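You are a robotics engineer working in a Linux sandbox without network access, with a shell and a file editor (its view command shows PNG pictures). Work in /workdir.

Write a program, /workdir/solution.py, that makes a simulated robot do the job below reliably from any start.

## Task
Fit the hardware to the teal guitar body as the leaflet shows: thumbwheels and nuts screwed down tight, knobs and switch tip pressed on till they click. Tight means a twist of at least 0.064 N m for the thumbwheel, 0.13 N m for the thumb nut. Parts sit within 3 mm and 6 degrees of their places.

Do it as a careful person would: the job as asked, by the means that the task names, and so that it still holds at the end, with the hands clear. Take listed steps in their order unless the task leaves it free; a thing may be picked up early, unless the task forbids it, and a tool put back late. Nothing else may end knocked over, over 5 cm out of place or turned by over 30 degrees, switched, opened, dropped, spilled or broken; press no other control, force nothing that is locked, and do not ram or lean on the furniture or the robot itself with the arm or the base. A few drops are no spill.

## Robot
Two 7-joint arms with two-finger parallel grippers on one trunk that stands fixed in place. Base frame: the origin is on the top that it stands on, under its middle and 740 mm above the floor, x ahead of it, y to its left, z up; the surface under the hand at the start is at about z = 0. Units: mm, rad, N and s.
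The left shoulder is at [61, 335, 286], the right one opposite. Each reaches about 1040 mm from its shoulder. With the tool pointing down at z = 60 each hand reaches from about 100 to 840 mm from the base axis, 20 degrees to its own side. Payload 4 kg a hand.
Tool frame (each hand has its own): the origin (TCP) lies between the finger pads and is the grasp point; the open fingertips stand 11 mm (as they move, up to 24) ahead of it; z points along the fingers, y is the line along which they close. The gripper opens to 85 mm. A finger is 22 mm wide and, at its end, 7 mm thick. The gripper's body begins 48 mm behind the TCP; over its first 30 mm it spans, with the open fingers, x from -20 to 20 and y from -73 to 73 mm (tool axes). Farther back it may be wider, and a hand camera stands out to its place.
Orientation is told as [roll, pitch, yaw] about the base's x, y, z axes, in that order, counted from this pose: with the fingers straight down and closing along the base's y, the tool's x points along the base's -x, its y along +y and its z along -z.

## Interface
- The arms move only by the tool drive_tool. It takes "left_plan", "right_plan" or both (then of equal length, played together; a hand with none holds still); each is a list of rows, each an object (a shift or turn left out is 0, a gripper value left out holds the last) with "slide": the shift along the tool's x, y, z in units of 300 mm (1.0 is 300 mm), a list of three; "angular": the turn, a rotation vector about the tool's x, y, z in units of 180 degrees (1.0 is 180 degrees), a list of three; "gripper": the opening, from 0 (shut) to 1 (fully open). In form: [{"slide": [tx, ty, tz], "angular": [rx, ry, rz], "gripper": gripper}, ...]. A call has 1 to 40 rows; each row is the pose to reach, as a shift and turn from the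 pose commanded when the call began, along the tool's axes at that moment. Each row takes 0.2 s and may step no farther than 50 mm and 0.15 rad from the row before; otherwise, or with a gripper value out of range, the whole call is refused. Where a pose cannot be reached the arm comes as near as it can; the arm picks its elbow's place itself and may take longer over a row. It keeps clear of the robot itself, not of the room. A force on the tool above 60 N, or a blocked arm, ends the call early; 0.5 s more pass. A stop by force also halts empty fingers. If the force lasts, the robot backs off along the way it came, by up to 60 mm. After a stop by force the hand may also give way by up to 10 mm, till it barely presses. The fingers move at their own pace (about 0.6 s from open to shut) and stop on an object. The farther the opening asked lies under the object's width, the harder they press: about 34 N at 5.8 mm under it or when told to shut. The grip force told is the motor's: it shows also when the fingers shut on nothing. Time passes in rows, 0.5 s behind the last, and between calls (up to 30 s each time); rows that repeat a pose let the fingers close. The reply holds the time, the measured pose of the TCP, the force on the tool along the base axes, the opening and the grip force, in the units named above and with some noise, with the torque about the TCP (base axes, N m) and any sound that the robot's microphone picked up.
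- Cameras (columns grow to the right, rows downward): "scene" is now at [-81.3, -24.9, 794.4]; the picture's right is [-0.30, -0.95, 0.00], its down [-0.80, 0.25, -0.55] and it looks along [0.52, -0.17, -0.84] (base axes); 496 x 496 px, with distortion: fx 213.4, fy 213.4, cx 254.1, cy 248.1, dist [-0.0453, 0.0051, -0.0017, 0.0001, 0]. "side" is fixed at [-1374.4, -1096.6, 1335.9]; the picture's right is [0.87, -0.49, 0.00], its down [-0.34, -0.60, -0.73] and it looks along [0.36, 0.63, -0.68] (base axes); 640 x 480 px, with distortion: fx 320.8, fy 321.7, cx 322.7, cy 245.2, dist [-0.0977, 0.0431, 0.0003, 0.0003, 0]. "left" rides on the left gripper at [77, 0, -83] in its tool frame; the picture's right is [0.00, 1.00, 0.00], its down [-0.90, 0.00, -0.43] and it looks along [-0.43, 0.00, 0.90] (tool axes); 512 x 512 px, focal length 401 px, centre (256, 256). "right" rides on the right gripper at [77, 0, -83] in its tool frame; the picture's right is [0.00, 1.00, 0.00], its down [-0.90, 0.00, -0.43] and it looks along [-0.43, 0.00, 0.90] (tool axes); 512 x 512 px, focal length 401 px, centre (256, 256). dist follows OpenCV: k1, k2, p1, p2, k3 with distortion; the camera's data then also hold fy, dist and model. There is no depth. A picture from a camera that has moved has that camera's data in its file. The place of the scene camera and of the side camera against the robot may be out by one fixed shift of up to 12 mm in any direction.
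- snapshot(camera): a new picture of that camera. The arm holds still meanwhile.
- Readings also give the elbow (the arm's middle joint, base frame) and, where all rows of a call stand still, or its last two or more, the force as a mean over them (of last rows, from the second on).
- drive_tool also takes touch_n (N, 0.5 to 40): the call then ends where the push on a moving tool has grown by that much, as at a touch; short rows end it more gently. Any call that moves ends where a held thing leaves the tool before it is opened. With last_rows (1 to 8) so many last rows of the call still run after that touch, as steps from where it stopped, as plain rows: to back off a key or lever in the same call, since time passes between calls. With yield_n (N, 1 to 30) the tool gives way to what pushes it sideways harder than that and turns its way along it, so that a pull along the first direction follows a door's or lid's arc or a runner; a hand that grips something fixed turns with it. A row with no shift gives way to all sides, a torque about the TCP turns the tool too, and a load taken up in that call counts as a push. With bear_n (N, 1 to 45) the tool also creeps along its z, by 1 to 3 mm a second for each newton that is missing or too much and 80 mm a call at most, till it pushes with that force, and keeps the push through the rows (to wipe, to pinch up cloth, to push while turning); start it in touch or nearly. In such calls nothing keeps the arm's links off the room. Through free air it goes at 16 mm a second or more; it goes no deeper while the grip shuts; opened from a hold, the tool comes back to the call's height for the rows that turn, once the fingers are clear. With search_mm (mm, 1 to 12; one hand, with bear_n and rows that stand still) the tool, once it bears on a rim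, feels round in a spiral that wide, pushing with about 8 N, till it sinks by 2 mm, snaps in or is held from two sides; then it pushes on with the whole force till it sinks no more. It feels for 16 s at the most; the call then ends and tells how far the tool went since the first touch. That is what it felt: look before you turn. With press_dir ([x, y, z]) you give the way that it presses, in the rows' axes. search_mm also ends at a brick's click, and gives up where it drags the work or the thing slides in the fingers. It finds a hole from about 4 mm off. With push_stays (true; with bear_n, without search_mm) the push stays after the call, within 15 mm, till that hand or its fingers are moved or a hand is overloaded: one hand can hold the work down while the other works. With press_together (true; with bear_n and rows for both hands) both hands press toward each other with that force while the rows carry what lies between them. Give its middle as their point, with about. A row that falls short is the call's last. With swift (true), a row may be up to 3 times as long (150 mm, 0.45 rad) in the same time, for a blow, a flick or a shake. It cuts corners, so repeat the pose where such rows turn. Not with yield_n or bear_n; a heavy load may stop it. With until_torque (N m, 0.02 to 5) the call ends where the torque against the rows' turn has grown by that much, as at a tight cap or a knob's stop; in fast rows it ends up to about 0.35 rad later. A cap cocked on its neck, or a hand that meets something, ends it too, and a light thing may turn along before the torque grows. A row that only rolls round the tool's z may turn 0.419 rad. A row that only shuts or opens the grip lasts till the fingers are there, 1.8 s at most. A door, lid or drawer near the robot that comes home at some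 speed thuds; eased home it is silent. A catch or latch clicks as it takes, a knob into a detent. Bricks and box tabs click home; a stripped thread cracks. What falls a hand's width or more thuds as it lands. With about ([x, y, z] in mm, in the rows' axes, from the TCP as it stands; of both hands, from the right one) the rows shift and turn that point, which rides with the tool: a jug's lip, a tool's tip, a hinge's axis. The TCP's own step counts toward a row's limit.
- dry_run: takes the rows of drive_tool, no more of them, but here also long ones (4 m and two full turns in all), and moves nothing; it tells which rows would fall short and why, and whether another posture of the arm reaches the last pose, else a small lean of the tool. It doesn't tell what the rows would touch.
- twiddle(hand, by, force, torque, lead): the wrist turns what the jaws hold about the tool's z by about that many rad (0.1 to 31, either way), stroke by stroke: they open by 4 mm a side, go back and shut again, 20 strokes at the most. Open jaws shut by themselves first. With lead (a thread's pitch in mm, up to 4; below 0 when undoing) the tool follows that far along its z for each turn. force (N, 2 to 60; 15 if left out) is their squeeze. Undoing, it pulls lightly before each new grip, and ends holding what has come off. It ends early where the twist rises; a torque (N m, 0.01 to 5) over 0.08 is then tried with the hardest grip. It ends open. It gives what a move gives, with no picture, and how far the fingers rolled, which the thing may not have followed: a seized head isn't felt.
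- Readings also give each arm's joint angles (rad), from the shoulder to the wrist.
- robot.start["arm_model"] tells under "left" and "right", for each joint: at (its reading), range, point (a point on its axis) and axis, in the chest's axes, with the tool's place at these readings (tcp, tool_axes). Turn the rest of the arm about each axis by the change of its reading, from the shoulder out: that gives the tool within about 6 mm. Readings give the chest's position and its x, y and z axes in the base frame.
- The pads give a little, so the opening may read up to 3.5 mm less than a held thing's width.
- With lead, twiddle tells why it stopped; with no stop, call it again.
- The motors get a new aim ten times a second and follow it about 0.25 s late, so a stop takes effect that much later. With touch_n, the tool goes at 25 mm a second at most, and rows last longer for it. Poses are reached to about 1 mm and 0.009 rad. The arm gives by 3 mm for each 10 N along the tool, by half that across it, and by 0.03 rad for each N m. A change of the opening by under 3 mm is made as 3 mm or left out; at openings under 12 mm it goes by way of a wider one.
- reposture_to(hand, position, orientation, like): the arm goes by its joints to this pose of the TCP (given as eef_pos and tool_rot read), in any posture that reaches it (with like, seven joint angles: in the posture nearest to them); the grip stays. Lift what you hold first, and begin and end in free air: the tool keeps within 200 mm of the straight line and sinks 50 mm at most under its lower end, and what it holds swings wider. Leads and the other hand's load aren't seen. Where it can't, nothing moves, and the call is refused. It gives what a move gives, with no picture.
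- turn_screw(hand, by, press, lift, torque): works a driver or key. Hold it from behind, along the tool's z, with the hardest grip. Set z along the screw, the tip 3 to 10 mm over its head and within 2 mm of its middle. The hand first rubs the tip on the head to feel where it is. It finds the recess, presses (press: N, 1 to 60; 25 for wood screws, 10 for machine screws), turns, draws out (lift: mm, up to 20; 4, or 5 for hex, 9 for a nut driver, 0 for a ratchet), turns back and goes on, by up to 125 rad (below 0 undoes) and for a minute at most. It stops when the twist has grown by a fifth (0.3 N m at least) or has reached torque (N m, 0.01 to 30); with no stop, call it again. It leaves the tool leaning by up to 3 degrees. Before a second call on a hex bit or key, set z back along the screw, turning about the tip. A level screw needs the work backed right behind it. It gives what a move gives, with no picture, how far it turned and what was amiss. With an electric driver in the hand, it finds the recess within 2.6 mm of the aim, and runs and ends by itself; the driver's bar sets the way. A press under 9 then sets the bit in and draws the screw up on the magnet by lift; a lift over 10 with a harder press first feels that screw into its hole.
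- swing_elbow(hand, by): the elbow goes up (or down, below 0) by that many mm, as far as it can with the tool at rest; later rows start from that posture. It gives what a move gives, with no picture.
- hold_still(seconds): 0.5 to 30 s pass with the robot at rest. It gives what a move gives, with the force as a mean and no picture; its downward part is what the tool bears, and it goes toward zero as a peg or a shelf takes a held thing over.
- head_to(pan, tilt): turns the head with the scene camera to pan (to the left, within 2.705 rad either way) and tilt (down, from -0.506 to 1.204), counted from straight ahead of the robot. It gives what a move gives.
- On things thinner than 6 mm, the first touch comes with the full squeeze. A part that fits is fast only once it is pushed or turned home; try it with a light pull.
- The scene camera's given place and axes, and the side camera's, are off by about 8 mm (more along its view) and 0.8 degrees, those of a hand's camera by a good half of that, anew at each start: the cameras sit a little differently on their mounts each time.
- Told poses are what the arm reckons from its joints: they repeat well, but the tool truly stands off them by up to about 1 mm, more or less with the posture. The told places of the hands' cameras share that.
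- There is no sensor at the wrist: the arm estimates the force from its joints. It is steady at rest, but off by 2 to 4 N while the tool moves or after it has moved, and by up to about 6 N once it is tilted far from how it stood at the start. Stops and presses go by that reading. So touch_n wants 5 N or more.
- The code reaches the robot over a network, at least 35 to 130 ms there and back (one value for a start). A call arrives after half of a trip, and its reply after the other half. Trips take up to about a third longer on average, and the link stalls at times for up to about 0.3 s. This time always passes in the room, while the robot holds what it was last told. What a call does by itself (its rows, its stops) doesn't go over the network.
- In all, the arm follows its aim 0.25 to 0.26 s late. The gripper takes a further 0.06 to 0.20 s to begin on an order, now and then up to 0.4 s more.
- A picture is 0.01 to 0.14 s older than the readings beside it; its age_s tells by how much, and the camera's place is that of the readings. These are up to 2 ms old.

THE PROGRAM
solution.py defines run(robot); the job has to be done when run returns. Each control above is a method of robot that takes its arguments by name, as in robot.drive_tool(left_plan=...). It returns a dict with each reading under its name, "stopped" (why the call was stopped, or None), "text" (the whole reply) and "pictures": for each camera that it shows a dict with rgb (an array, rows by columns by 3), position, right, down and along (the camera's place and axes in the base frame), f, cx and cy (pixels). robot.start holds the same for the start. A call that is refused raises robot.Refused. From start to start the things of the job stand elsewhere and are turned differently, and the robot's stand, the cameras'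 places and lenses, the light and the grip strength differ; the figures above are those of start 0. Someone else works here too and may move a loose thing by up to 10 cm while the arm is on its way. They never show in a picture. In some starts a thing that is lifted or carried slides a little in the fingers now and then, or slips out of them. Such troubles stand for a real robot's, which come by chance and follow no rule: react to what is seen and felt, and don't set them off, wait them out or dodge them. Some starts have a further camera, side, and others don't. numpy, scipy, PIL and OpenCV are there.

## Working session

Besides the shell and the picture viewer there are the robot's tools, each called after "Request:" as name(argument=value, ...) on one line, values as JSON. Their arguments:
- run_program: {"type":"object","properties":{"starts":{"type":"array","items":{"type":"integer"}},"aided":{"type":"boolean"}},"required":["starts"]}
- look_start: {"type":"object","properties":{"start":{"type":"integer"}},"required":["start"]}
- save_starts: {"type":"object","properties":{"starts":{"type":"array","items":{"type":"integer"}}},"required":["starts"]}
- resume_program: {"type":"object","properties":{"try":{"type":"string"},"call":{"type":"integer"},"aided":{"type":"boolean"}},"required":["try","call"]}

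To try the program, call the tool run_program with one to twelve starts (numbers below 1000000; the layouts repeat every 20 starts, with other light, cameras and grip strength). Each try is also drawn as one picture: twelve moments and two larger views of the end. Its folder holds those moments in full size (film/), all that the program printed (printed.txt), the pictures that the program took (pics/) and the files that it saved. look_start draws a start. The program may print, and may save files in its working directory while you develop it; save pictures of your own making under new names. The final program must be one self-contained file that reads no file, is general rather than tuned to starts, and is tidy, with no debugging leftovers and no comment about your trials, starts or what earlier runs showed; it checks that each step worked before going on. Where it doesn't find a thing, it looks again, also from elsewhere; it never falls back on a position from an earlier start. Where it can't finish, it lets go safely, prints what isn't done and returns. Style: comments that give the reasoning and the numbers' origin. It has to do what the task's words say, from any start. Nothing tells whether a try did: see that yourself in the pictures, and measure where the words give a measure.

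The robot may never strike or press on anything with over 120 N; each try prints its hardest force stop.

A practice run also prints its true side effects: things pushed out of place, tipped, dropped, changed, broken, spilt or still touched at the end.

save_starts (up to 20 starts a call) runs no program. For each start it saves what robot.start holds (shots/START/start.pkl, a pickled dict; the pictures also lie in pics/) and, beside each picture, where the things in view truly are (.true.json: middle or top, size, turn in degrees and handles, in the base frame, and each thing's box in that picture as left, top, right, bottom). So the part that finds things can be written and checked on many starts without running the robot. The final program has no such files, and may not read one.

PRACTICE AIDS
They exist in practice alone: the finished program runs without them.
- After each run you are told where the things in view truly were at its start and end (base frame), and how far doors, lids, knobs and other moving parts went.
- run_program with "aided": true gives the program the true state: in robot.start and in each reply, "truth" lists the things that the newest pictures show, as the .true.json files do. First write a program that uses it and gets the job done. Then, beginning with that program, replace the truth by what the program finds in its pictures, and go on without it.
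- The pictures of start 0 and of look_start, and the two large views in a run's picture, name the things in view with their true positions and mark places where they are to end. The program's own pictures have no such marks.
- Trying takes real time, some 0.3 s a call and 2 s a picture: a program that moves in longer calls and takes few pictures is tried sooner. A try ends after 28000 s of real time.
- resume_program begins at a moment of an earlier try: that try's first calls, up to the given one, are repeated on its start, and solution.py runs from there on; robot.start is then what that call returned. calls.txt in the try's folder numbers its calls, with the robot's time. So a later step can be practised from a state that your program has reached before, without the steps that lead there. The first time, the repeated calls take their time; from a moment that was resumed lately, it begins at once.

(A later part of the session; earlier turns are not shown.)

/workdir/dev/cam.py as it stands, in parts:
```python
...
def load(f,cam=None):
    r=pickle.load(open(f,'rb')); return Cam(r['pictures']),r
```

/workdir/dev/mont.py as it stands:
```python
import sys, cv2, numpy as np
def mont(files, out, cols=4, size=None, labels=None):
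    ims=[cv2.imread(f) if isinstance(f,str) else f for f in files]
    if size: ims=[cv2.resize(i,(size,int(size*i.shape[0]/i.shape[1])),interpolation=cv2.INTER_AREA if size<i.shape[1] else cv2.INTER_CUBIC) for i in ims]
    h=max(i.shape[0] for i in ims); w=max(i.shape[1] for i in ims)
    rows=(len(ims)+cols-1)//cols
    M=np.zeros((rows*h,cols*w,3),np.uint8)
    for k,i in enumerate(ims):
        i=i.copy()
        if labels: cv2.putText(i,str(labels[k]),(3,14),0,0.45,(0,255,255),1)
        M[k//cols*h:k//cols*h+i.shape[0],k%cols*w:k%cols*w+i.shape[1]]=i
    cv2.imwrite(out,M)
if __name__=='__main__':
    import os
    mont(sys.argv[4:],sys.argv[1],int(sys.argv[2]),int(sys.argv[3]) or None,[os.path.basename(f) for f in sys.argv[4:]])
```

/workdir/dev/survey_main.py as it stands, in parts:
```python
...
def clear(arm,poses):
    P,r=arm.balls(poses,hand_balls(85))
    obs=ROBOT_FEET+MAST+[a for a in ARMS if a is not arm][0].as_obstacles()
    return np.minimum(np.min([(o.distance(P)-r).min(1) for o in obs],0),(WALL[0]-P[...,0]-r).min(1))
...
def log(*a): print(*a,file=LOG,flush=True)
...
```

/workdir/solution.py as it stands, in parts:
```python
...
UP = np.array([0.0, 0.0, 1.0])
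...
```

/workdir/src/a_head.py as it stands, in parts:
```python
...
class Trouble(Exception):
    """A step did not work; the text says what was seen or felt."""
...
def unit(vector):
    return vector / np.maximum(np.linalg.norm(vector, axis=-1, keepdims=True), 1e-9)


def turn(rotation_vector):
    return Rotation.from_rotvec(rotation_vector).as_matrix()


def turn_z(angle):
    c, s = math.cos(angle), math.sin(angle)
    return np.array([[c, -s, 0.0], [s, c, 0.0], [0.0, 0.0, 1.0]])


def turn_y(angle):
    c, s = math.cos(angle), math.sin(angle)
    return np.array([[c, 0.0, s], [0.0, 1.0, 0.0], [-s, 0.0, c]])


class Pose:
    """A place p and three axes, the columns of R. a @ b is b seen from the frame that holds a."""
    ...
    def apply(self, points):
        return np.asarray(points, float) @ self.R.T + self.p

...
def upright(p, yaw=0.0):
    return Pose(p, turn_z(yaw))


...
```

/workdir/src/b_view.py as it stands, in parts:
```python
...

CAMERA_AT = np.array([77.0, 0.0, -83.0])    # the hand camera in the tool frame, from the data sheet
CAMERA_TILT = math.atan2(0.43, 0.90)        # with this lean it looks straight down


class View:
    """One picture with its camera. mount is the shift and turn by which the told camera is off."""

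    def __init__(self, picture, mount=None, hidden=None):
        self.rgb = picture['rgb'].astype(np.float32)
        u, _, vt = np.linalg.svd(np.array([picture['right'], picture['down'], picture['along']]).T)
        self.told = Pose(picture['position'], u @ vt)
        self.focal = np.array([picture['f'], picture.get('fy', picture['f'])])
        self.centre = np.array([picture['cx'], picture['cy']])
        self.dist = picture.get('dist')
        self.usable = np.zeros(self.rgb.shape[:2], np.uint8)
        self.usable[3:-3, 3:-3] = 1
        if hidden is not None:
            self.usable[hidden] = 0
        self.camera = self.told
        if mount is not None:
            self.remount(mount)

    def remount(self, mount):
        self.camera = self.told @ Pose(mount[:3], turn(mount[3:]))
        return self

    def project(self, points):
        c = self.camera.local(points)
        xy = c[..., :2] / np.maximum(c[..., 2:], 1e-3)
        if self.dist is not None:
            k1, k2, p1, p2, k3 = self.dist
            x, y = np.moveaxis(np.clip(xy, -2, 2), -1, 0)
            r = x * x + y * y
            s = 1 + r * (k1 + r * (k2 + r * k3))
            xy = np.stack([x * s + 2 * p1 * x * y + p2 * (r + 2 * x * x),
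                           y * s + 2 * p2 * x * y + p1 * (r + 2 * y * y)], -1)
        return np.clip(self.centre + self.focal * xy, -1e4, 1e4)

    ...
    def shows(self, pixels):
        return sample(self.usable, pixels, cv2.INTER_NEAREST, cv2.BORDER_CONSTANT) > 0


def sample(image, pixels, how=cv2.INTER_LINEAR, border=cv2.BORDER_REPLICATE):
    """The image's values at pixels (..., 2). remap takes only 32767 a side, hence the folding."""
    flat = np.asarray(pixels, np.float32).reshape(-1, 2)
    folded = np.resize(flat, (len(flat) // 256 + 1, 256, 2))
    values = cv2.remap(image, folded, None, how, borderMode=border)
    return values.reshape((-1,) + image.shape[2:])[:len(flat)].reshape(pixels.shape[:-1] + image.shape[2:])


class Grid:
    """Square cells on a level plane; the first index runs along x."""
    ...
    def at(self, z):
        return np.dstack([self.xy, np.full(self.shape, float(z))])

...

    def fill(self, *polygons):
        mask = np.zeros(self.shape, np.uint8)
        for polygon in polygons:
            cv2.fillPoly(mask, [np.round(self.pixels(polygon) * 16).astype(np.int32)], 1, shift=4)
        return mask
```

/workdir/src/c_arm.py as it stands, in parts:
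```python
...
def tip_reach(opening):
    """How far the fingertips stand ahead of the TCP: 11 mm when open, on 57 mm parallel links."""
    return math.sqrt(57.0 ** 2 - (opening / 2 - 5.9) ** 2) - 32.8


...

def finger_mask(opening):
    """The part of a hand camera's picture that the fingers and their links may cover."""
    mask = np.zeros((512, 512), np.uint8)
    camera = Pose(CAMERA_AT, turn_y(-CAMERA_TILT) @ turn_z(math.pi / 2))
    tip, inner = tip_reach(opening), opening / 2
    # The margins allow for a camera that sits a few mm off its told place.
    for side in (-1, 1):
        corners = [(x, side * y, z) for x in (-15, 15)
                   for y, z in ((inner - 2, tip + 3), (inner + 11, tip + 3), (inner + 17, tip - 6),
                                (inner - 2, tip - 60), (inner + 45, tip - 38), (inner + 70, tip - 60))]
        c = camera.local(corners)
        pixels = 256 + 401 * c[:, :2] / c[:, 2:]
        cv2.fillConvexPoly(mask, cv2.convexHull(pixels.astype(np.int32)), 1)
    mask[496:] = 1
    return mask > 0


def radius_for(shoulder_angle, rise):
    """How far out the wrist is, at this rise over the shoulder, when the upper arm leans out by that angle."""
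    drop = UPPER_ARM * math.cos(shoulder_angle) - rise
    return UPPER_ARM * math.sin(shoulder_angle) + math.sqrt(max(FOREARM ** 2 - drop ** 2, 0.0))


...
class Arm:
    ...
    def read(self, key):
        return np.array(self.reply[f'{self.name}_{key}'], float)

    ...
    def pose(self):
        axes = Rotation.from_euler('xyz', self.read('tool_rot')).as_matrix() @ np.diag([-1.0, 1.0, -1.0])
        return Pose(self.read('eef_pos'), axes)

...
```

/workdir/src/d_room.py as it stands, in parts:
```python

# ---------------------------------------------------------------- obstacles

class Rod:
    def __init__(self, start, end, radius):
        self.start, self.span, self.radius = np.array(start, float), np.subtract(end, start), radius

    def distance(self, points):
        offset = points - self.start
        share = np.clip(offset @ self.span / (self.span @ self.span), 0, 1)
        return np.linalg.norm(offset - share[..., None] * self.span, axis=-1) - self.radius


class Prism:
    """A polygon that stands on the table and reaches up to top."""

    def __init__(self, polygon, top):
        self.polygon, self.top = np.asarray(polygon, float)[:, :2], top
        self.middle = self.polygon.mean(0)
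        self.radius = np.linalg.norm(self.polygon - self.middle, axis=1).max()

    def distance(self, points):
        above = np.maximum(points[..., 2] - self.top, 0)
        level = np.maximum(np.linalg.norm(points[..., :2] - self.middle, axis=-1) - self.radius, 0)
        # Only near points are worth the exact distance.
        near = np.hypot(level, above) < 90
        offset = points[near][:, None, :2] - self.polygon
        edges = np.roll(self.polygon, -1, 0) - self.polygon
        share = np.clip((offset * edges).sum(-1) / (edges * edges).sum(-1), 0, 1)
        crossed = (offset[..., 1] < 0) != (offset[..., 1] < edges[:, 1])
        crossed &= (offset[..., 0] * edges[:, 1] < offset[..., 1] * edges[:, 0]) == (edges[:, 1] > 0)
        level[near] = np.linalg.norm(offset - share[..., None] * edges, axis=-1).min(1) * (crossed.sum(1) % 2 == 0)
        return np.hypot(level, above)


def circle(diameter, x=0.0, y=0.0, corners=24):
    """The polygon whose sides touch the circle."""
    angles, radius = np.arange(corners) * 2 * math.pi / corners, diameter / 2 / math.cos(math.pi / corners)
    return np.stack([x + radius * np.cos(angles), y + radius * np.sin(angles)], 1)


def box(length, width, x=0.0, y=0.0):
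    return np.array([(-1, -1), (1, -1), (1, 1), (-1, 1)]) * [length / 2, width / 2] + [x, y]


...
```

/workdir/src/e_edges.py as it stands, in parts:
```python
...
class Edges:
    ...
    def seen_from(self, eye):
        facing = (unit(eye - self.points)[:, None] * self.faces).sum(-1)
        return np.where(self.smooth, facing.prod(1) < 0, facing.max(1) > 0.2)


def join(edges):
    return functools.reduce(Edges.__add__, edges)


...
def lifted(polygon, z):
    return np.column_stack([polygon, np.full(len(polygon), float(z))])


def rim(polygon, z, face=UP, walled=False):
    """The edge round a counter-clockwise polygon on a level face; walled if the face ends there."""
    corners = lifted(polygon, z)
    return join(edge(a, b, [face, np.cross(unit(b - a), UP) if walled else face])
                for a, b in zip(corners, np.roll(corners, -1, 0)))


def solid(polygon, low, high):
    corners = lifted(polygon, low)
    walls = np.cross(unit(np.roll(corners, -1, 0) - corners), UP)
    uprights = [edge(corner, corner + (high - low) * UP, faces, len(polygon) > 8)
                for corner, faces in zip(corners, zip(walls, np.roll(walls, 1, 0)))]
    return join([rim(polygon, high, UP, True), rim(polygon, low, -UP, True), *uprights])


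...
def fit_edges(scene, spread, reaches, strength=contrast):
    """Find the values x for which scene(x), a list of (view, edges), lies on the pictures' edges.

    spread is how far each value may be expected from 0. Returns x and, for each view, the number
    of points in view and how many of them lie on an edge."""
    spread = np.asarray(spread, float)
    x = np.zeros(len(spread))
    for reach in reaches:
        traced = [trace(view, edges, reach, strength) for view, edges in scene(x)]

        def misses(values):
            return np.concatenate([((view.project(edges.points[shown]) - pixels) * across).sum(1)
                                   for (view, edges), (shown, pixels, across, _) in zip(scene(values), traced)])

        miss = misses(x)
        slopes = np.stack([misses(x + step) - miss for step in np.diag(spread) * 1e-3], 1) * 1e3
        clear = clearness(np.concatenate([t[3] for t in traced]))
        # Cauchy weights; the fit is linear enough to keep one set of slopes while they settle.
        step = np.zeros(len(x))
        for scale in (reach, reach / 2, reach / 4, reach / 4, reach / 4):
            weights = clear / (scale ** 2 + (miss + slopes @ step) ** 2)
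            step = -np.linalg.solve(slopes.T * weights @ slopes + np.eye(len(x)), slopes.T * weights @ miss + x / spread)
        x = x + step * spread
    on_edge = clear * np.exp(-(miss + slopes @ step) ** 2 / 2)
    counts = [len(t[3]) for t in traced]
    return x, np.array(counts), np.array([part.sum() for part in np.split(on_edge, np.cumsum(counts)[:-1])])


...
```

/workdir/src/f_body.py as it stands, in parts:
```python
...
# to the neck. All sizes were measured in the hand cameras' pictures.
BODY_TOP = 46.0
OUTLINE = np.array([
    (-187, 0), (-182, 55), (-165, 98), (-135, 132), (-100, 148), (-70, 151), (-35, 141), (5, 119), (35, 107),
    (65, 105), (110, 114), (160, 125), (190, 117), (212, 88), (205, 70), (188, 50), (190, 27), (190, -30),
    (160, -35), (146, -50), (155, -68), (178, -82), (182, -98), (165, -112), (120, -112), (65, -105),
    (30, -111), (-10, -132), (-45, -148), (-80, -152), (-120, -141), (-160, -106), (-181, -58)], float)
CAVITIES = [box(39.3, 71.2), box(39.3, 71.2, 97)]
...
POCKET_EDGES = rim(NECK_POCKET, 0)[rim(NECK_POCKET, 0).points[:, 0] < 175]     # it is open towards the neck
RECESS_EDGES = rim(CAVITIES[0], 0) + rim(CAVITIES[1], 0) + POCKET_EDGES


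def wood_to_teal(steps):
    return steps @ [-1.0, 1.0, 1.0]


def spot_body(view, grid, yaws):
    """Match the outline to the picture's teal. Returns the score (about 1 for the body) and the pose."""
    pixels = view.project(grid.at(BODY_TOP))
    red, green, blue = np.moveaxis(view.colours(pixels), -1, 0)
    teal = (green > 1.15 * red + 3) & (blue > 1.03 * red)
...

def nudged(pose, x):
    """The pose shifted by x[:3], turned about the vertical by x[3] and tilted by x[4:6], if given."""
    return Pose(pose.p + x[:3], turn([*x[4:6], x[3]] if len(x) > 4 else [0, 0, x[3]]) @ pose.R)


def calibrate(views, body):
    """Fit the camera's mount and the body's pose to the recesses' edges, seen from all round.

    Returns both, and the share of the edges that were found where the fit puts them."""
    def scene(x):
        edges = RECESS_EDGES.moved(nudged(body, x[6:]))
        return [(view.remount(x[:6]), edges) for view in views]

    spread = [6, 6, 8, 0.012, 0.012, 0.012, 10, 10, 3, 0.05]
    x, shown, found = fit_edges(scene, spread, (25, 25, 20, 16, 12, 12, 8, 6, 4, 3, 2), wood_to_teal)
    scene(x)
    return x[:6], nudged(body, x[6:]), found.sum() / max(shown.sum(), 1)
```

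```bash
cd /workdir && python3 - <<'E'
s=open('src/b_view.py').read()
s=s.replace('''CAMERA_AT = np.array([77.0, 0.0, -83.0])    # the hand camera in the tool frame, from the data sheet
CAMERA_TILT = math.atan2(0.43, 0.90)        # with this lean it looks straight down
''','''CAMERA_TILT = math.atan2(0.43, 0.90)    # with this lean a hand camera looks straight down
HAND_CAMERA = Pose((77, 0, -83), turn_y(-CAMERA_TILT) @ turn_z(math.pi / 2))    # from the data sheet
''')
a=s.index('class View'); b=s.index('    def project')
s=s[:a]+'''class View:
    """One picture with its camera. grey is the colour that the mat has in this camera's pictures."""

    def __init__(self, picture):
        self.rgb = picture['rgb'].astype(np.float32)
        u, _, vt = np.linalg.svd(np.array([picture['right'], picture['down'], picture['along']]).T)
        self.camera = self.told = Pose(picture['position'], u @ vt)
        self.focal = np.array([picture['f'], picture.get('fy', picture['f'])])
        self.centre = np.array([picture['cx'], picture['cy']])
        self.dist = picture.get('dist')
        self.usable = np.pad(np.ones(np.subtract(self.rgb.shape[:2], 6), np.uint8), 3)
        self.grey = None

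    def remount(self, mount):
        """mount is the shift and the turn by which the camera stands off its told place."""
        self.camera = self.told @ Pose(mount[:3], turn(mount[3:]))
        return self

    def hide(self, corners):
        """Leave out what a convex thing with these corners covers."""
        cv2.fillConvexPoly(self.usable, cv2.convexHull(self.project(corners).astype(np.int32)), 0)

'''+s[b:]
s=s.replace('''

def sample(image''','''
    def tones(self, rgb):
        """Colours against the mat's, as logarithms: how light, how warm (red over blue), how lime."""
        red, green, blue = np.moveaxis(np.log(rgb / self.grey + 0.03), -1, 0)
        return np.stack([green, red - blue, green - (red + blue) / 2], -1)

    def footprint(self):
        """The piece of the table that it shows, up to 520 mm from the camera."""
        rays = np.array([(x, y, 1) for x in (-0.64, 0.64) for y in (-0.64, 0.6)]) @ self.camera.R.T
        corners = self.camera.p + rays * np.minimum(self.camera.p[2] / np.maximum(-rays[:, 2:], 1e-3), 520)
        return Grid(corners.min(0)[:2], corners.max(0)[:2], 1)

    @functools.cached_property
    def directions(self):
        return directions(self.rgb, 1.3, 1.2)


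def directions(picture, blur, grain):
    """The direction of the edge at each pixel, as cosine and sine of its doubled angle.

    Doubling makes dark-to-light and light-to-dark alike. The length is about 1 for any slope steeper
    than grain (levels a pixel), so that black on grey counts like white on grey."""
    picture = cv2.GaussianBlur(picture, (0, 0), blur)
    dx, dy = cv2.Sobel(picture, -1, 1, 0, scale=1 / 8), cv2.Sobel(picture, -1, 0, 1, scale=1 / 8)
    xx, yy, xy = (cv2.transform(a * b, np.ones((1, 3))) for a, b in ((dx, dx), (dy, dy), (dx, dy)))
    return np.dstack([yy - xx, -2 * xy]) / (xx + yy + grain ** 2)[..., None]


def sample(image''')
s=s.replace('''    def fill(self, *polygons):''','''    def lookup(self, values, points):
        return sample(values, self.pixels(points), cv2.INTER_NEAREST)

    def fill(self, *polygons):''')
open('src/b_view.py','w').write(s)

s=open('src/d_room.py').read()
a=s.index('class Rod'); b=s.index('def circle')
s=s[:a]+'''class Rod:
    def __init__(self, start, end, radius):
        self.start, self.span, self.radius = np.array(start, float), np.subtract(end, start), radius

    def gaps(self, centres, radii):
        offset = centres - self.start
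        share = np.clip(offset @ self.span / (self.span @ self.span), 0, 1)
        return np.linalg.norm(offset - share[..., None] * self.span, axis=-1) - self.radius - radii


class Prism:
    """A polygon, widened by a margin, that stands on the table and reaches up to top."""

    def __init__(self, polygon, top, margin=0.0):
        self.polygon, self.top, self.margin = np.asarray(polygon, float)[:, :2], top, margin
        self.middle = self.polygon.mean(0)
        self.radius = np.linalg.norm(self.polygon - self.middle, axis=1).max()

    def gaps(self, centres, radii):
        above = np.maximum(centres[..., 2] - self.top, 0)
        level = np.maximum(np.linalg.norm(centres[..., :2] - self.middle, axis=-1) - self.radius, 0)
        # Only near balls are worth the exact distance.
        near = np.hypot(level, above) < radii + 30
        offset = centres[near][:, None, :2] - self.polygon
        edges = np.roll(self.polygon, -1, 0) - self.polygon
        share = np.clip((offset * edges).sum(-1) / (edges * edges).sum(-1), 0, 1)
        crossed = (offset[..., 1] < 0) != (offset[..., 1] < edges[:, 1])
        crossed &= (offset[..., 0] * edges[:, 1] < offset[..., 1] * edges[:, 0]) == (edges[:, 1] > 0)
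        level[near] = np.linalg.norm(offset - share[..., None] * edges, axis=-1).min(1) * (crossed.sum(1) % 2 == 0)
        gaps = np.hypot(np.maximum(level - self.margin, 0), above) - radii
        # Heights are known well, so whatever passes over the top is as good as clear.
        return np.where(above > radii, np.maximum(gaps, AMPLE), gaps)


def hull(points):
    return cv2.convexHull(np.asarray(points, np.float32)[:, :2].copy())[:, 0].astype(float)


'''+s[b:]
s=s.replace('''obstacles

class Rod''','''obstacles

AMPLE = 12.0    # a gap beyond which more room is no gain


class Rod''')
open('src/d_room.py','w').write(s)

s=open('src/e_edges.py').read()
s+='''

def nudged(pose, x, axes=np.eye(3)):
    """The pose shifted by x[:3] and turned about its origin by x[3:6], both along these axes."""
    return Pose(pose.p + axes @ x[:3], turn(axes @ x[3:6]) @ pose.R)


def nudges(pose, axes=np.eye(3), **ranges):
    """The pose nudged in all combinations of the values given for x, y, z, roll, pitch and yaw."""
    values = [ranges.get(name, [0]) for name in ('x', 'y', 'z', 'roll', 'pitch', 'yaw')]
    return [nudged(pose, np.array(x, float), axes) for x in itertools.product(*values)]


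def locate(views, edges, guesses, spread, axes=np.eye(3)):
    """Fit a rigid shape to the pictures, from the best of the guesses at its pose.

    Returns the pose and, for each view, the share of the edges that lie where the pose puts them.
    What is out of view counts as missing once it is over half of the shape."""
    middle = edges.moved(guesses[len(guesses) // 2])
    facing = [edges[middle.seen_from(view.camera.p)] for view in views]
    scores = np.zeros(len(guesses))
    for view, seen in zip(views, facing):
        pixels, ahead = (view.project(np.array([guess.apply(points) for guess in guesses]))
                         for points in (seen.points, seen.points + 0.1 * seen.tangents))
        dx, dy = np.moveaxis(unit(ahead - pixels), -1, 0)
        doubled = np.stack([dx * dx - dy * dy, 2 * dx * dy], -1)
        scores += ((sample(view.directions, pixels) * doubled).sum(-1) * view.shows(pixels)).sum(-1)
    start = guesses[scores.argmax()]

    def scene(x):
        moved = edges.moved(nudged(start, x, axes))
        return [(view, moved) for view in views]

    x, shown, found = fit_edges(scene, spread, (4, 3, 2, 2))
    return nudged(start, x, axes), found / np.maximum(shown, [len(seen.points) / 2 + 1 for seen in facing])
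'''
open('src/e_edges.py','w').write(s)

s=open('src/f_body.py').read()
a=s.index('def nudged'); 
s=s[:a]+'''def calibrate(views, body):
    """Fit the camera's mount and the body's pose to the recesses' edges, seen from all round.

    Returns both, and the share of the edges that were found where the fit puts them."""
    def scene(x):
        edges = RECESS_EDGES.moved(nudged(body, x[6:]))
        return [(view.remount(x[:6]), edges) for view in views]

    spread = [6, 6, 8, 0.012, 0.012, 0.012, 10, 10, 3, 0, 0, 0.05]
    x, shown, found = fit_edges(scene, spread, (25, 25, 20, 16, 12, 8, 6, 4, 3, 2), wood_to_teal)
    scene(x)
    return x[:6], nudged(body, x[6:]), found.sum() / max(shown.sum(), 1)


def mat_colour(views, body):
    """The mat is the dull, dark ground round the body."""
    around = body.apply(lifted(np.vstack([OUTLINE * 1.12, OUTLINE * 1.2]), MAT_TOP - BODY_TOP))
    colours = np.vstack([view.colours(view.project(around))[view.shows(view.project(around))] for view in views])
    dull = (colours.max(1) < 1.35 * colours.min(1)) & (colours[:, 1] < 140)
    if dull.sum() < 8:
        raise Trouble('the mat round the body is not in view')
    return np.median(colours[dull], 0)
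'''
s=s.replace('''BODY_TOP = 46.0
''','''MAT_TOP, BODY_TOP = 2.0, 46.0
''')
s=s.replace('''RECESS_EDGES = rim(CAVITIES[0], 0) + rim(CAVITIES[1], 0) + POCKET_EDGES
''','''RECESS_EDGES = rim(CAVITIES[0], 0) + rim(CAVITIES[1], 0) + POCKET_EDGES
POSTS, STUDS = [(-41, -37), (-41, 37)], [(-91, -41), (-91, 41)]
POTS = [(-13, -98), (-63, -116), (-113, -106), (-148, -68)]
PINS, SWITCH = [(52, -72), (112, -75)], (152, 84)
# What stands on the body, as (polygon, foot, top). Shafts show 0.5 mm thinner than they are.
FITTINGS = [(circle(diameter, *at, corners=16), low, high) for places, diameter, low, high in (
    (POSTS, 12, 0, 2), (POSTS, 4.5, 2, 19.5), (STUDS, 5.5, 0, 30), (POTS, 5.3, 2, 13.5),
    (PINS, 12, 0, 6), (PINS, 3.5, 6, 13.5), ([SWITCH], 11, 0, 6), ([SWITCH], 3, 6, 20)) for at in places]
FITTINGS += [(circle(11, corners=6)[::-1, ::-1] + at, 0, 2) for at in POTS]
LANDMARKS = join([RECESS_EDGES, *(solid(*fitting) for fitting in FITTINGS)])
''')
open('src/f_body.py','w').write(s)
s=open('src/e_edges.py').read()
s=s.replace('''    x = np.zeros(len(spread))
    for reach in reaches:''','''    x = np.zeros(len(spread))
    for reach in reaches:''').replace('spread = np.asarray(spread, float)','spread = np.maximum(spread, 1e-6)')
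open('src/e_edges.py','w').write(s)
E
cat > src/g_parts.py <<'E'


# ---------------------------------------------------------------- the parts

# Bounds on View.tones (light, warm, lime). Steel mirrors the room, so its light varies most.
STEEL = (0.1, -0.15, -0.06), (1.6, 0.25, 0.06)
GOLD = (0.0, 0.7, 0.2), (1.6, 2.2, 0.7)
BLACK = (-0.8, -0.1, -0.05), (0.55, 0.2, 0.05)
WHITE = (0.7, -0.05, -0.04), (1.5, 0.2, 0.05)
CREAM = (0.6, 0.22, 0.04), (1.4, 0.55, 0.16)
ORANGE = (-0.4, 0.85, -0.15), (1.0, 2.2, 0.17)
MAT = (-0.9, -0.12, -0.04), (0.7, 0.11, 0.04)
WOOD = (-0.4, 0.4, 0.02), (1.0, 0.72, 0.12)


def within(tones, bounds):
    """1 inside the bounds, falling to 0 outside."""
    beyond = np.maximum(0, np.maximum(bounds[0] - tones, tones - bounds[1]))
    return np.exp(-((beyond / [0.15, 0.08, 0.04]) ** 2).sum(-1))


class Posture:
    """One way for a part to lie: what shows from above, in a level frame under its middle."""

    def __init__(self, kind, polygons, height, period, offset=Pose()):
        self.kind, self.height, self.period = kind, height, period
        self.offset = offset        # the part's own frame
        self.edges = join(rim(polygon, height) for polygon in polygons)
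        grid = Grid((-65, -65), (65, 65), 0.5)
        inside = grid.fill(polygons[0])
        self.face = grid.at(height)[cv2.erode(inside - grid.fill(*polygons[1:]), np.ones((7, 7))) > 0][::11]
        self.around = grid.at(0)[cv2.dilate(inside, np.ones((33, 33))) > cv2.dilate(inside, np.ones((29, 29)))][::23]


class Kind:
    """A sort of part. Its frame has the origin under its middle and, once fitted, the body's axes."""

    def __init__(self, name, paint, outline, height, period, seats, entry, low, holes=(), marks=(), rest=0.0):
        self.name, self.paint, self.outline, self.height = name, paint, outline, height
        self.period = period        # the turn after which it looks the same; 0 for a round one
        self.seats = [Pose(seat) for seat in seats]     # where it belongs, in the body's frame
        self.entry = entry          # how high over the body it first meets what it slides over or into
        self.low = low              # how far above its underside the fingertips end
        self.rest = rest            # how high above the table it is kept
        self.marks = np.array([[*mark.mean(0), height] for mark in marks])
        self.radius = np.linalg.norm(outline, axis=1).max()
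        self.corners = np.vstack([lifted(outline, 0), lifted(outline, height)])
        self.edges = join([solid(outline, 0, height), *(rim(polygon, height) for polygon in [*holes, *marks])])
        self.standing = Posture(self, [outline, *holes, *marks], height, period)
        self.lying = None
        if not period and not rest:
            self.lying = Posture(self, [box(height, 2 * self.radius)], self.radius, math.pi,
                                 Pose((-height / 2, 0, self.radius), turn_y(math.pi / 2)))

    def alike(self):
        """The turns that leave it as it is."""
        return [upright((0, 0, 0), yaw) for yaw in np.arange(0, 6.28, self.period or math.pi / 12)]


def bores(diameter, *places):
    return [circle(diameter, *at, corners=12) for at in places or [(0, 0)]]


POLES = [circle(5, x, y, 8) for x in (-9, 9) for y in range(-25, 26, 10)]
SADDLES = [box(5.4, 8.6, 0, 10.4 * (k - 2.5)) for k in range(6)]
GUARD_OUTLINE = np.array([(-56, 2), (-40, -19), (30, -25), (54, -20), (43, 22), (-54, 22)], float)

WHEEL = Kind('thumbwheel', STEEL, circle(19), 8, 0, [(*at, 2) for at in POSTS], 20, 1.3, bores(5.2))
BRIDGE = Kind('bridge', STEEL, box(14, 88), 9, math.pi, [(-41, 0, 10)], 20, 1.5, bores(5.8, (0, -37), (0, 37)), SADDLES)
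SPACER = Kind('spacer', BLACK, circle(16), 8, 0, [(*at, 0) for at in STUDS], 30, 1.6, bores(6.6))
TAILPIECE = Kind('tailpiece', STEEL, box(18, 102), 12, math.pi, [(-91, 0, 8)], 30, 2, bores(6.8, (0, -41), (0, 41)))
NUT = Kind('thumb nut', GOLD, circle(19), 12, 0, [(*at, 20) for at in STUDS], 30, 3, bores(6.2))
BLACK_PICKUP = Kind('bridge pickup', BLACK, box(38, 70), 22, math.pi, [(0, 0, -13)], 0, 14.5, marks=POLES)
SILVER_PICKUP = Kind('neck pickup', STEEL, box(38, 70), 22, math.pi, [(97, 0, -13)], 0, 14.5, marks=POLES)
RING = Kind('pickup ring', CREAM, box(48, 92), 8, math.pi, [(0, 0, 0), (97, 0, 0)], 9, 1.6, [box(39.5, 71.7)])
GUARD = Kind('pickguard', WHITE, GUARD_OUTLINE, 3, 2 * math.pi, [(82, -72, 6)], 13.5, -1,
             bores(5.3, (-30, 0), (30, -3)), rest=12)
SWITCH_RING = Kind('switch ring', BLACK, circle(33), 3, 0, [(*SWITCH, 0)], 6, -0.7, [circle(13)], rest=12)
TIP = Kind('switch tip', ORANGE, circle(12), 16, 0, [(*SWITCH, 10)], 20, 4)
TONE_KNOB = Kind('tone knob', BLACK, circle(25), 16, 0, [(*at, 2) for at in POTS[2:]], 13.5, 3)
VOLUME_KNOB = Kind('volume knob', CREAM, circle(25), 16, 0, [(*at, 2) for at in POTS[:2]], 13.5, 3)
LEAFLET_ORDER = [WHEEL, BRIDGE, SPACER, TAILPIECE, NUT, BLACK_PICKUP, SILVER_PICKUP, RING, GUARD, SWITCH_RING,
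                 TIP, TONE_KNOB, VOLUME_KNOB]


class Part:
    def __init__(self, kind, pose):
        self.kind, self.pose = kind, pose
        self.seat = None        # set once it is fitted

    @property
    def middle(self):
        return self.pose.apply(UP * self.kind.height / 2)

    @property
    def lies(self):
        return abs(self.pose.R[2, 2]) < 0.5

    def prism(self):
        corners = self.pose.apply(self.kind.corners)
        if self.seat is not None:
            return Prism(hull(corners), corners[:, 2].max(), 0.7)
        return Prism(hull(corners), corners[:, 2].max() + 2, 2)


def propose(field, grid, posture):
    """Where the edges in a field of directions run like the posture's, as (score, place, yaw)."""
    shrink = 2 if posture.kind.radius > 20 else 1
    field = cv2.resize(field, None, fx=1 / shrink, fy=1 / shrink, interpolation=cv2.INTER_AREA)
    (rows, columns, _), half = field.shape, math.ceil(60 / shrink)
    # The field's rows run along x, so an edge at the angle a to x has the doubled angle pi - 2a there.
    agreement = [np.pad(cv2.transform(field, 100 * np.array([[-math.cos(a), math.sin(a)]])).astype(np.int16), half)
                 for a in np.arange(16) * math.pi / 8]
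    yaws = np.arange(0, posture.period or 0.01, math.pi / (20 * shrink))
    sums = np.zeros((len(yaws), rows, columns), np.int16)
    for total, yaw in zip(sums, yaws):
        edges = posture.edges.moved(upright((0, 0, 0), yaw))
        bins = np.round(np.arctan2(edges.tangents[:, 1], edges.tangents[:, 0]) * 16 / math.pi).astype(int) % 16
        for direction, (i, j) in zip(bins, np.round(edges.points[:, :2] / shrink).astype(int) + half):
            total += agreement[direction][i:i + rows, j:j + columns]
    best = sums.max(0) / (100 * len(posture.edges.points))
    peaks = np.argwhere((best >= cv2.dilate(best, np.ones((9, 9)))) & (best > (0.3 if posture.period else 0.45)))
    return [(best[i, j], grid.low + shrink * np.array([i, j]) + (shrink - 1) / 2, yaws[sums[:, i, j].argmax()])
            for i, j in peaks]


def paint_fits(view, posture, frame):
    """0 to 1: whether the picture has the part's colours there."""
    kind = posture.kind
    colours = view.colours(view.project(frame.apply(posture.face)))
    tones = view.tones(np.median(colours, 0))
    fit = within(tones, kind.paint)
    # Under a lamp's glare gold turns as white as steel; such a picture tells little.
    if np.median(colours[:, 1]) > 235 and kind.paint in (STEEL, GOLD):
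        fit = max(fit, 0.8)
    if kind in (BLACK_PICKUP, SILVER_PICKUP):
        # Black shines too, so the poles decide: steel on the black one, gold on the silver one.
        lighter = view.tones(np.median(view.colours(view.project(frame.apply(kind.marks))), 0))[0] > tones[0] + 0.15
        fit = within(tones, (BLACK[0], STEEL[1])) * (lighter == (kind is BLACK_PICKUP))
    return float(fit)


def ground_kinds(view, points):
    """For each point, whether the picture shows mat, wood or the teal body there."""
    pixels = view.project(points)
    tones = view.tones(sample(cv2.blur(view.rgb, (3, 3)), pixels))
    return np.array([within(tones, MAT) > 0.6, within(tones, WOOD) > 0.6, tones[..., 1] < -0.15]) & view.shows(pixels)


def search(views, postures, floor=1.0):
    """All that may be parts in these postures on a floor of this height, as (score, part), best first."""
    proposals = []
    for view in views:
        grid, fields = view.footprint(), {}
        bare = ground_kinds(view, grid.at(floor)).any(0).astype(np.uint8)
        for posture in postures:
            foot = floor + posture.kind.rest * (floor < 10)
            z = 4 * round((foot + posture.height) / 4)
            if z not in fields:
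                pixels = view.project(grid.at(z))
                # Wood grain stays under 2.5 levels a mm.
                fields[z] = directions(view.colours(pixels), 0.8, 2.5) * view.shows(pixels)[..., None]
            for score, place, yaw in sorted(propose(fields[z], grid, posture), key=lambda p: -p[0])[:25]:
                frame = upright([*place, foot], yaw)
                # Parts lie on bare ground, unlike their pictures on the leaflet and the knobs of other things.
                if grid.lookup(bare, frame.apply(posture.around)).mean() > 0.3 and paint_fits(view, posture, frame) > 0.4:
                    proposals.append((score, posture, frame))
    found, tried = [], []
    for _, posture, frame in sorted(proposals, key=lambda p: -p[0]):
        if any(posture is other and np.linalg.norm(frame.p - place) < 5 for other, place in tried):
            continue
        tried.append((posture, frame.p))
        showing = [view for view in views if view.shows(view.project(frame.apply(posture.face))).mean() > 0.6]
        if showing:
            edges = posture.kind.edges.moved(posture.offset)
            frame, shares = locate(showing, edges, [frame], [2, 2, 1, 0, 0, 0.1 * bool(posture.period)])
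            fits = np.array([paint_fits(view, posture, frame) for view in showing])
            # The two best pictures count, since a part may be hidden in the others.
            best = np.sort(shares * fits)[::-1]
            found.append((best[:2].mean() if len(best) > 1 else 0.9 * best[0], Part(posture.kind, frame @ posture.offset)))
    return sorted(found, key=lambda item: -item[0])
E
python3 - <<'E'
s=open('/workdir/src/c_arm.py').read()
a=s.index('def finger_mask'); b=s.index('def radius_for')
s=s[:a]+'''def hand_corners(opening):
    """Convex pieces, in the tool frame, that cover what the hand's camera sees of the hand."""
    tip, inner = tip_reach(opening), opening / 2
    section = ((inner - 1, tip + 2), (inner + 11, tip + 2), (inner + 17, tip - 6), (inner - 1, tip - 60),
               (inner + 45, tip - 38), (inner + 70, tip - 60))
    fingers = [[(x, side * y, z) for x in (-14, 14) for y, z in section] for side in (-1, 1)]
    return fingers + [[(x, y, -46) for x in (0, 22) for y in (-50, 50)]]


'''+s[b:]
open('/workdir/src/c_arm.py','w').write(s)
E
cat > dev/ds.py <<'E'
import pickle,glob,sys,time,numpy as np
sys.path.insert(0,'/workdir/dev')
exec(''.join(open(f).read() for f in sorted(glob.glob('/workdir/src/*.py'))))
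cv2.setNumThreads(1)
np.set_printoptions(suppress=True,linewidth=200,precision=2)
def dataset(L):
    f=f'/workdir/runs/011_start{L}/data.pkl' if L in (8,10) or L>=12 else f'/workdir/runs/010_start{L}/data.pkl'
    return pickle.load(open(f,'rb'))
TRUTH=pickle.load(open('/workdir/dev/truth.pkl','rb'))
NAME={'guitar bridge':'bridge','tailpiece spacer':'spacer'}
C=pickle.load(open('/workdir/dev/cal.pkl','rb'))
def mkview(x,m,w=85):
    v=View(x['pic']).remount(m)
    for c in hand_corners(w): v.hide(Pose(x['p'],x['R']).apply(c))
    return v
def views(L):
    d=dataset(L); out=[]
    for a in ('left','right'):
        if (L,a) in C:
            m,p,y=C[L,a]
            V=[mkview(x,m) for x in d['data'] if x['tag']=='survey' and x['arm']==a]
            g=mat_colour(V,upright(p,y))
            for v in V: v.grey=g
            out+=V
    return out
E
cat > dev/t_find.py <<'E'
from ds import *
def one(L):
    t=time.time(); R=search(views(L),[k.lying if k is TIP else k.standing for k in LEAFLET_ORDER])
    return [(s,p.kind.name,p.middle,p.pose.yaw) for s,p in R],time.time()-t
if __name__=='__main__':
    from multiprocessing import Pool
    R=Pool(2).map(one,range(20)); print([round(r[1]) for r in R]); pickle.dump([r[0] for r in R],open('dev/find.pkl','wb'))
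E
cat > dev/t_find2.py <<'E'
from ds import *
R=pickle.load(open('dev/find.pkl','rb'))
for k in LEAFLET_ORDER:
    T=[];F=[];X=[];E=[]
    for L in range(20):
        P=[p for p in R[L] if p[1]==k.name]
        tr=[t for t in TRUTH[L] if NAME.get(t['name'],t['name'])==k.name]
        for t in tr:
            if (L,'right') not in C and t['centre'][1]<C[L,'left'][1][1]: continue
            c=[p for p in P if np.linalg.norm(p[2][:2]-t['centre'][:2])<9]
            T.append((round(float(max([p[0] for p in c],default=0)),2),L))
            if c and L!=5: E.append(c[0][2]-t['centre'])
        n=len(k.seats); U=[]
        for p in P:
            if all(np.linalg.norm(p[2][:2]-u[2][:2])>15 for u in U): U.append(p)
        if len(U)>n: F.append((round(float(U[n][0]),2),L))
        if not ((L,'right') not in C and k in (BLACK_PICKUP,SILVER_PICKUP,RING,GUARD,SWITCH_RING)): X.append((round(float(U[n-1][0]),2) if len(U)>=n else 0,L))
    print('%-14s'%k.name,'true',sorted(T)[:4],'nth',sorted(X)[:3],'next',sorted(F)[::-1][:3],'err',np.mean(E,0),np.abs(E).max(0))
E
OMP_NUM_THREADS=1 python3 dev/t_find.py && python3 dev/t_find2.py
```

```text
[8, 8, 18, 17, 9, 19, 18, 16, 17, 18, 10, 17, 8, 16, 9, 19, 18, 19, 19, 18]
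thumbwheel     true [(0.48, 5), (0.64, 19), (0.72, 10), (0.72, 18)] nth [(0.59, 5), (0.66, 2), (0.71, 19)] next [(0.72, 15), (0.72, 13), (0.7, 10)] err [-0.26 -0.18 -0.4 ] [2.35 2.94 2.53]
bridge         true [(0.0, 8), (0.0, 19), (0.63, 5), (0.71, 16)] nth [(0.54, 19), (0.57, 8), (0.71, 16)] next [(0.75, 1), (0.72, 18), (0.72, 4)] err [-0.39 -0.21 -3.51] [4.52 2.73 6.84]
spacer         true [(0.0, 11), (0.0, 14), (0.22, 16), (0.43, 9)] nth [(0.6, 9), (0.63, 3), (0.64, 5)] next [(0.77, 13), (0.71, 12), (0.71, 8)] err [ 0.1  -0.11 -0.72] [3.04 2.35 4.3 ]
tailpiece      true [(0.72, 19), (0.73, 5), (0.74, 17), (0.78, 9)] nth [(0.72, 19), (0.73, 5), (0.74, 17)] next [(0.66, 12), (0.65, 14), (0.65, 10)] err [-0.49 -0.25 -1.05] [3.   2.37 5.06]
thumb nut      true [(0.47, 5), (0.53, 5), (0.66, 19), (0.71, 9)] nth [(0.47, 5), (0.66, 19), (0.71, 9)] next [(0.53, 2), (0.52, 12), (0.51, 4)] err [-0.23 -0.23 -0.48] [4.09 4.3  2.92]
bridge pickup  true [(0.63, 2), (0.69, 19), (0.75, 5), (0.75, 6)] nth [(0.63, 2), (0.69, 19), (0.75, 5)] next [(0.62, 16), (0.62, 7), (0.6, 13)] err [ 0.45 -0.29  0.28] [1.8  2.17 1.75]
neck pickup    true [(0.47, 2), (0.52, 7), (0.63, 11), (0.64, 19)] nth [(0.47, 2), (0.52, 7), (0.63, 11)] next [(0.61, 13), (0.6, 17), (0.6, 8)] err [ 0.03  0.3  -0.36] [1.38 4.3  4.33]
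pickup ring    true [(0.72, 19), (0.78, 5), (0.8, 5), (0.81, 2)] nth [(0.72, 19), (0.78, 5), (0.81, 2)] next [(0.39, 18), (0.37, 6), (0.36, 19)] err [-0.1   0.34 -0.23] [1.84 2.48 3.17]
pickguard      true [(0.7, 2), (0.83, 19), (0.84, 11), (0.87, 5)] nth [(0.7, 2), (0.83, 19), (0.84, 11)] next [(0.56, 17), (0.55, 5), (0.51, 11)] err [ 1.51 -0.73 -0.45] [2.56 1.57 1.92]
switch ring    true [(0.64, 2), (0.72, 19), (0.76, 5), (0.77, 16)] nth [(0.64, 2), (0.72, 19), (0.76, 5)] next [(0.65, 7), (0.62, 6), (0.6, 15)] err [-0.16  0.32 -0.86] [1.81 1.55 3.1 ]
switch tip     true [(0.44, 13), (0.82, 4)] nth [(0.44, 13), (0.45, 5), (0.45, 7)] next [(0.68, 0), (0.6, 19), (0.6, 8)] err [ 0.09  0.79 -0.62] [1.03 0.98 2.34]
tone knob      true [(0.5, 5), (0.55, 2), (0.58, 17), (0.59, 5)] nth [(0.5, 5), (0.55, 2), (0.6, 17)] next [(0.67, 12), (0.66, 18), (0.66, 0)] err [ 0.15  0.43 -1.08] [3.76 3.05 3.64]
volume knob    true [(0.45, 19), (0.61, 5), (0.61, 5), (0.66, 9)] nth [(0.45, 19), (0.61, 5), (0.66, 9)] next [(0.46, 7), (0.44, 13), (0.41, 5)] err [-0.21 -0.06 -0.95] [3.17 3.45 2.95]
```

```bash
cd /workdir && python3 - <<'E'
s=open('src/e_edges.py').read()
a=s.index('def locate')
s=s[:a]+'''def agreement(view, edges, poses):
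    """For each pose, the sum of how well the picture's edges run along these; each counts up to 1."""
    pixels, ahead = (view.project(np.array([pose.apply(points) for pose in poses]))
                     for points in (edges.points, edges.points + 0.1 * edges.tangents))
    dx, dy = np.moveaxis(unit(ahead - pixels), -1, 0)
    doubled = np.stack([dx * dx - dy * dy, 2 * dx * dy], -1)
    return ((sample(view.directions, pixels) * doubled).sum(-1) * view.shows(pixels)).sum(-1)


def locate(views, edges, guesses, spread, axes=np.eye(3)):
    """Fit a rigid shape to the pictures, from the best of the guesses at its pose.

    Returns the pose and, for each view, a match from 0 to 1: the share of the edges that lie where
    the pose puts them and run its way. What is out of view counts against it beyond half of the shape."""
    def facing(view, pose):
        return edges[edges.moved(pose).seen_from(view.camera.p)]

    middle = guesses[len(guesses) // 2]
    start = guesses[np.argmax(sum(agreement(view, facing(view, middle), guesses) for view in views))]

    def scene(x):
        moved = edges.moved(nudged(start, x, axes))
        return [(view, moved) for view in views]

    x, shown, found = fit_edges(scene, spread, (4, 3, 2, 2))
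    pose = nudged(start, x, axes)
    along = np.array([max(0, agreement(view, facing(view, pose), [pose])[0]) for view in views])
    return pose, np.sqrt(found * along) / np.maximum(shown, [len(facing(view, pose).points) / 2 + 1 for view in views])
'''
open('src/e_edges.py','w').write(s)
s=open('src/g_parts.py').read()
a=s.index('def search')
s=s[:a]+'''def sightings(view, postures, floor):
    """What may be parts in these postures on a floor of this height, as (score, posture, frame)."""
    grid, fields = view.footprint(), {}
    bare = ground_kinds(view, grid.at(floor)).any(0).astype(np.uint8)
    for posture in postures:
        foot = floor + posture.kind.rest * (floor < 10)
        z = 4 * round((foot + posture.height) / 4)
        if z not in fields:
            pixels = view.project(grid.at(z))
            # Wood grain stays under 2.5 levels a mm.
            fields[z] = directions(view.colours(pixels), 0.8, 2.5) * view.shows(pixels)[..., None]
        for _, place, yaw in sorted(propose(fields[z], grid, posture), key=lambda p: -p[0])[:25]:
            frame = upright([*place, foot], yaw)
            # Parts lie on bare ground, unlike their pictures on the leaflet and the knobs of other things.
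            if grid.lookup(bare, frame.apply(posture.around)).mean() > 0.3 and paint_fits(view, posture, frame) > 0.3:
                frame, match = locate([view], posture.kind.edges.moved(posture.offset), [frame],
                                      [1, 1, 0, 0, 0, 0.05 * bool(posture.period)])
                yield match[0] * paint_fits(view, posture, frame), posture, frame


def search(views, postures, floor=1.0):
    """Join the sightings of several pictures to parts, as (score, part), the best first."""
    groups = []
    for number, view in enumerate(views):
        for score, posture, frame in sorted(sightings(view, postures, floor), key=lambda s: -s[0]):
            group = next((g for g in groups if g[0] is posture and np.linalg.norm(g[1].p - frame.p) < 8), None)
            if group is None:
                groups.append([posture, frame, {number: score}])
            else:
                if score > max(group[2].values()):
                    group[1] = frame
                group[2].setdefault(number, score)
    found = []
    for posture, frame, scores in groups:
        # A part may be hidden in the other pictures, but a second sighting makes it surer.
        first, second = sorted([*scores.values(), 0], reverse=True)[:2]
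        found.append((0.75 * first + 0.25 * max(second, first / 2), Part(posture.kind, frame @ posture.offset)))
    return sorted(found, key=lambda item: -item[0])


def select(found, known, least=0.42):
    """Take as many parts of each kind as are missing, where nothing better lies already."""
    parts = list(known)
    for score, part in found:
        missing = len(part.kind.seats) > sum(other.kind is part.kind for other in parts)
        core = part.middle + 0.8 * (part.pose.apply(part.kind.corners) - part.middle)
        points = np.vstack([core, part.middle]) * [1, 1, 0]
        if score > least and missing and not any(other.prism().gaps(points, 0.01).min() < 0 for other in parts):
            parts.append(part)
    return parts[len(known):]
'''
open('src/g_parts.py','w').write(s)
E
cat > dev/t_find.py <<'E'
from ds import *
def one(L):
    t=time.time(); R=search(views(L),[k.lying if k is TIP else k.standing for k in LEAFLET_ORDER])
    return [(s,p.kind.name,p.pose.p,p.pose.R) for s,p in R],time.time()-t
if __name__=='__main__':
    from multiprocessing import Pool
    R=Pool(2).map(one,range(20)); print([round(r[1]) for r in R]); pickle.dump([r[0] for r in R],open('dev/find.pkl','wb'))
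E
cat > dev/t_find2.py <<'E'
from ds import *
from mont import *
R=pickle.load(open('dev/find.pkl','rb')); K={k.name:k for k in LEAFLET_ORDER}
tiles=[];lab=[]
def crop(L,p,l):
    V=[v for v in views(L) if v.shows(v.project(p[None]))[0]]; V.sort(key=lambda v:np.linalg.norm((v.camera.p-p)[:2]))
    for v in (V+V)[:2]:
        g=np.stack(np.meshgrid(np.arange(130)-65,np.arange(130)-65),-1)*.6+v.project(p)
        tiles.append(np.clip(sample(v.rgb,g,cv2.INTER_CUBIC),0,255).astype(np.uint8)[...,::-1]); lab.append(f'{L} {l}')
low={}
for L in range(20):
    F=[(s,Part(K[n],Pose(p,Rm))) for s,n,p,Rm in R[L]]; sc={id(p):s for s,p in F}
    P=select(F,[]); o=[]
    for t in TRUTH[L]:
        n=NAME.get(t['name'],t['name'])
        if n in K and not((L,'right') not in C and t['centre'][1]<C[L,'left'][1][1]) and not any(p.kind.name==n and np.linalg.norm(p.middle[:2]-t['centre'][:2])<9 for p in P):
            c=[round(s,2) for s,p in F if p.kind.name==n and np.linalg.norm(p.middle[:2]-t['centre'][:2])<9]
            o.append(f'MISS {n} {c}'); crop(L,np.array(t['centre']),'miss '+n)
    for p in P:
        tr=[t for t in TRUTH[L] if NAME.get(t['name'],t['name'])==p.kind.name]
        if not any(np.linalg.norm(p.middle[:2]-t['centre'][:2])<9 for t in tr) and (len(tr)==len(p.kind.seats) or sc[id(p)]<.55): o.append(f'FALSE? {p.kind.name} {sc[id(p)]:.2f}'); crop(L,p.middle,'f? '+p.kind.name)
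        else: low.setdefault(p.kind.name,[]).append(round(float(sc[id(p)]),2))
    nxt=[(round(float(s),2),p.kind.name) for s,p in F if p not in P and all(np.linalg.norm(p.middle-q.middle)>q.kind.radius+5 for q in P)][:2]
    print(L,len(P),o,'next',nxt)
for n,v in low.items(): print(n,sorted(v)[:4],np.median(v))
if tiles: mont(tiles[:72],'dev/v/a.png',12,None,lab)
E
OMP_NUM_THREADS=1 python3 dev/t_find.py && python3 dev/t_find2.py
```

```text
[7, 7, 16, 17, 8, 16, 16, 16, 16, 16, 9, 16, 8, 16, 8, 17, 15, 17, 17, 17]
0 17 ['FALSE? switch ring 0.52', 'FALSE? pickguard 0.45', 'FALSE? pickup ring 0.45'] next [(0.64, 'tone knob'), (0.58, 'tone knob')]
1 16 ['FALSE? switch ring 0.51', 'FALSE? pickguard 0.44'] next [(0.62, 'spacer'), (0.58, 'spacer')]
2 19 ['MISS tone knob [np.float64(0.6), np.float64(0.55)]', 'FALSE? tone knob 0.66'] next [(0.65, 'thumbwheel'), (0.61, 'switch tip')]
3 19 [] next [(0.68, 'tailpiece'), (0.66, 'tailpiece')]
4 15 ['FALSE? switch ring 0.53', 'FALSE? pickguard 0.43'] next [(0.6, 'spacer'), (0.59, 'thumbwheel')]
5 19 ['MISS tone knob [np.float64(0.55), np.float64(0.52)]', 'FALSE? tone knob 0.56'] next [(0.69, 'switch tip'), (0.66, 'spacer')]
6 19 ['MISS spacer [np.float64(0.59)]', 'FALSE? spacer 0.61'] next [(0.62, 'tone knob'), (0.59, 'spacer')]
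7 19 [] next [(0.58, 'spacer'), (0.57, 'spacer')]
8 19 ['MISS bridge []', 'FALSE? bridge 0.43'] next [(0.55, 'tailpiece'), (0.54, 'thumbwheel')]
9 19 [] next [(0.61, 'spacer'), (0.58, 'thumbwheel')]
10 17 ['FALSE? switch ring 0.57', 'FALSE? pickguard 0.49'] next [(0.58, 'tailpiece'), (0.58, 'thumbwheel')]
11 19 ['MISS spacer []', 'FALSE? spacer 0.65'] next [(0.71, 'tone knob'), (0.64, 'tone knob')]
12 15 ['FALSE? switch ring 0.55', 'FALSE? pickguard 0.45'] next [(0.63, 'thumbwheel'), (0.61, 'spacer')]
13 19 [] next [(0.57, 'tone knob'), (0.57, 'spacer')]
14 16 ['MISS spacer []', 'FALSE? spacer 0.58', 'FALSE? switch ring 0.51'] next [(0.56, 'spacer'), (0.54, 'tone knob')]
15 19 [] next [(0.65, 'spacer'), (0.64, 'thumbwheel')]
16 19 ['MISS spacer [np.float64(0.39)]', 'FALSE? spacer 0.56'] next [(0.6, 'switch tip'), (0.54, 'spacer')]
17 19 [] next [(0.62, 'pickguard'), (0.61, 'thumbwheel')]
18 19 [] next [(0.59, 'spacer'), (0.57, 'spacer')]
19 19 ['MISS bridge []', 'FALSE? bridge 0.43'] next [(0.66, 'thumbwheel'), (0.62, 'spacer')]
volume knob [0.72, 0.75, 0.77, 0.81] 0.935
thumbwheel [0.64, 0.74, 0.83, 0.86] 0.91
tailpiece [0.79, 0.82, 0.85, 0.85] 0.895
thumb nut [0.79, 0.8, 0.82, 0.82] 0.92
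tone knob [0.66, 0.69, 0.73, 0.74] 0.81
bridge [0.65, 0.68, 0.68, 0.72] 0.83
spacer [0.63, 0.65, 0.69, 0.69] 0.825
switch tip [0.67, 0.68, 0.69, 0.71] 0.765
bridge pickup [0.67, 0.78, 0.82, 0.82] 0.83
pickup ring [0.79, 0.82, 0.84, 0.9] 0.95
pickguard [0.77, 0.92, 0.95, 0.95] 0.96
switch ring [0.76, 0.78, 0.82, 0.84] 0.865
neck pickup [0.72, 0.75, 0.75, 0.78] 0.79
```

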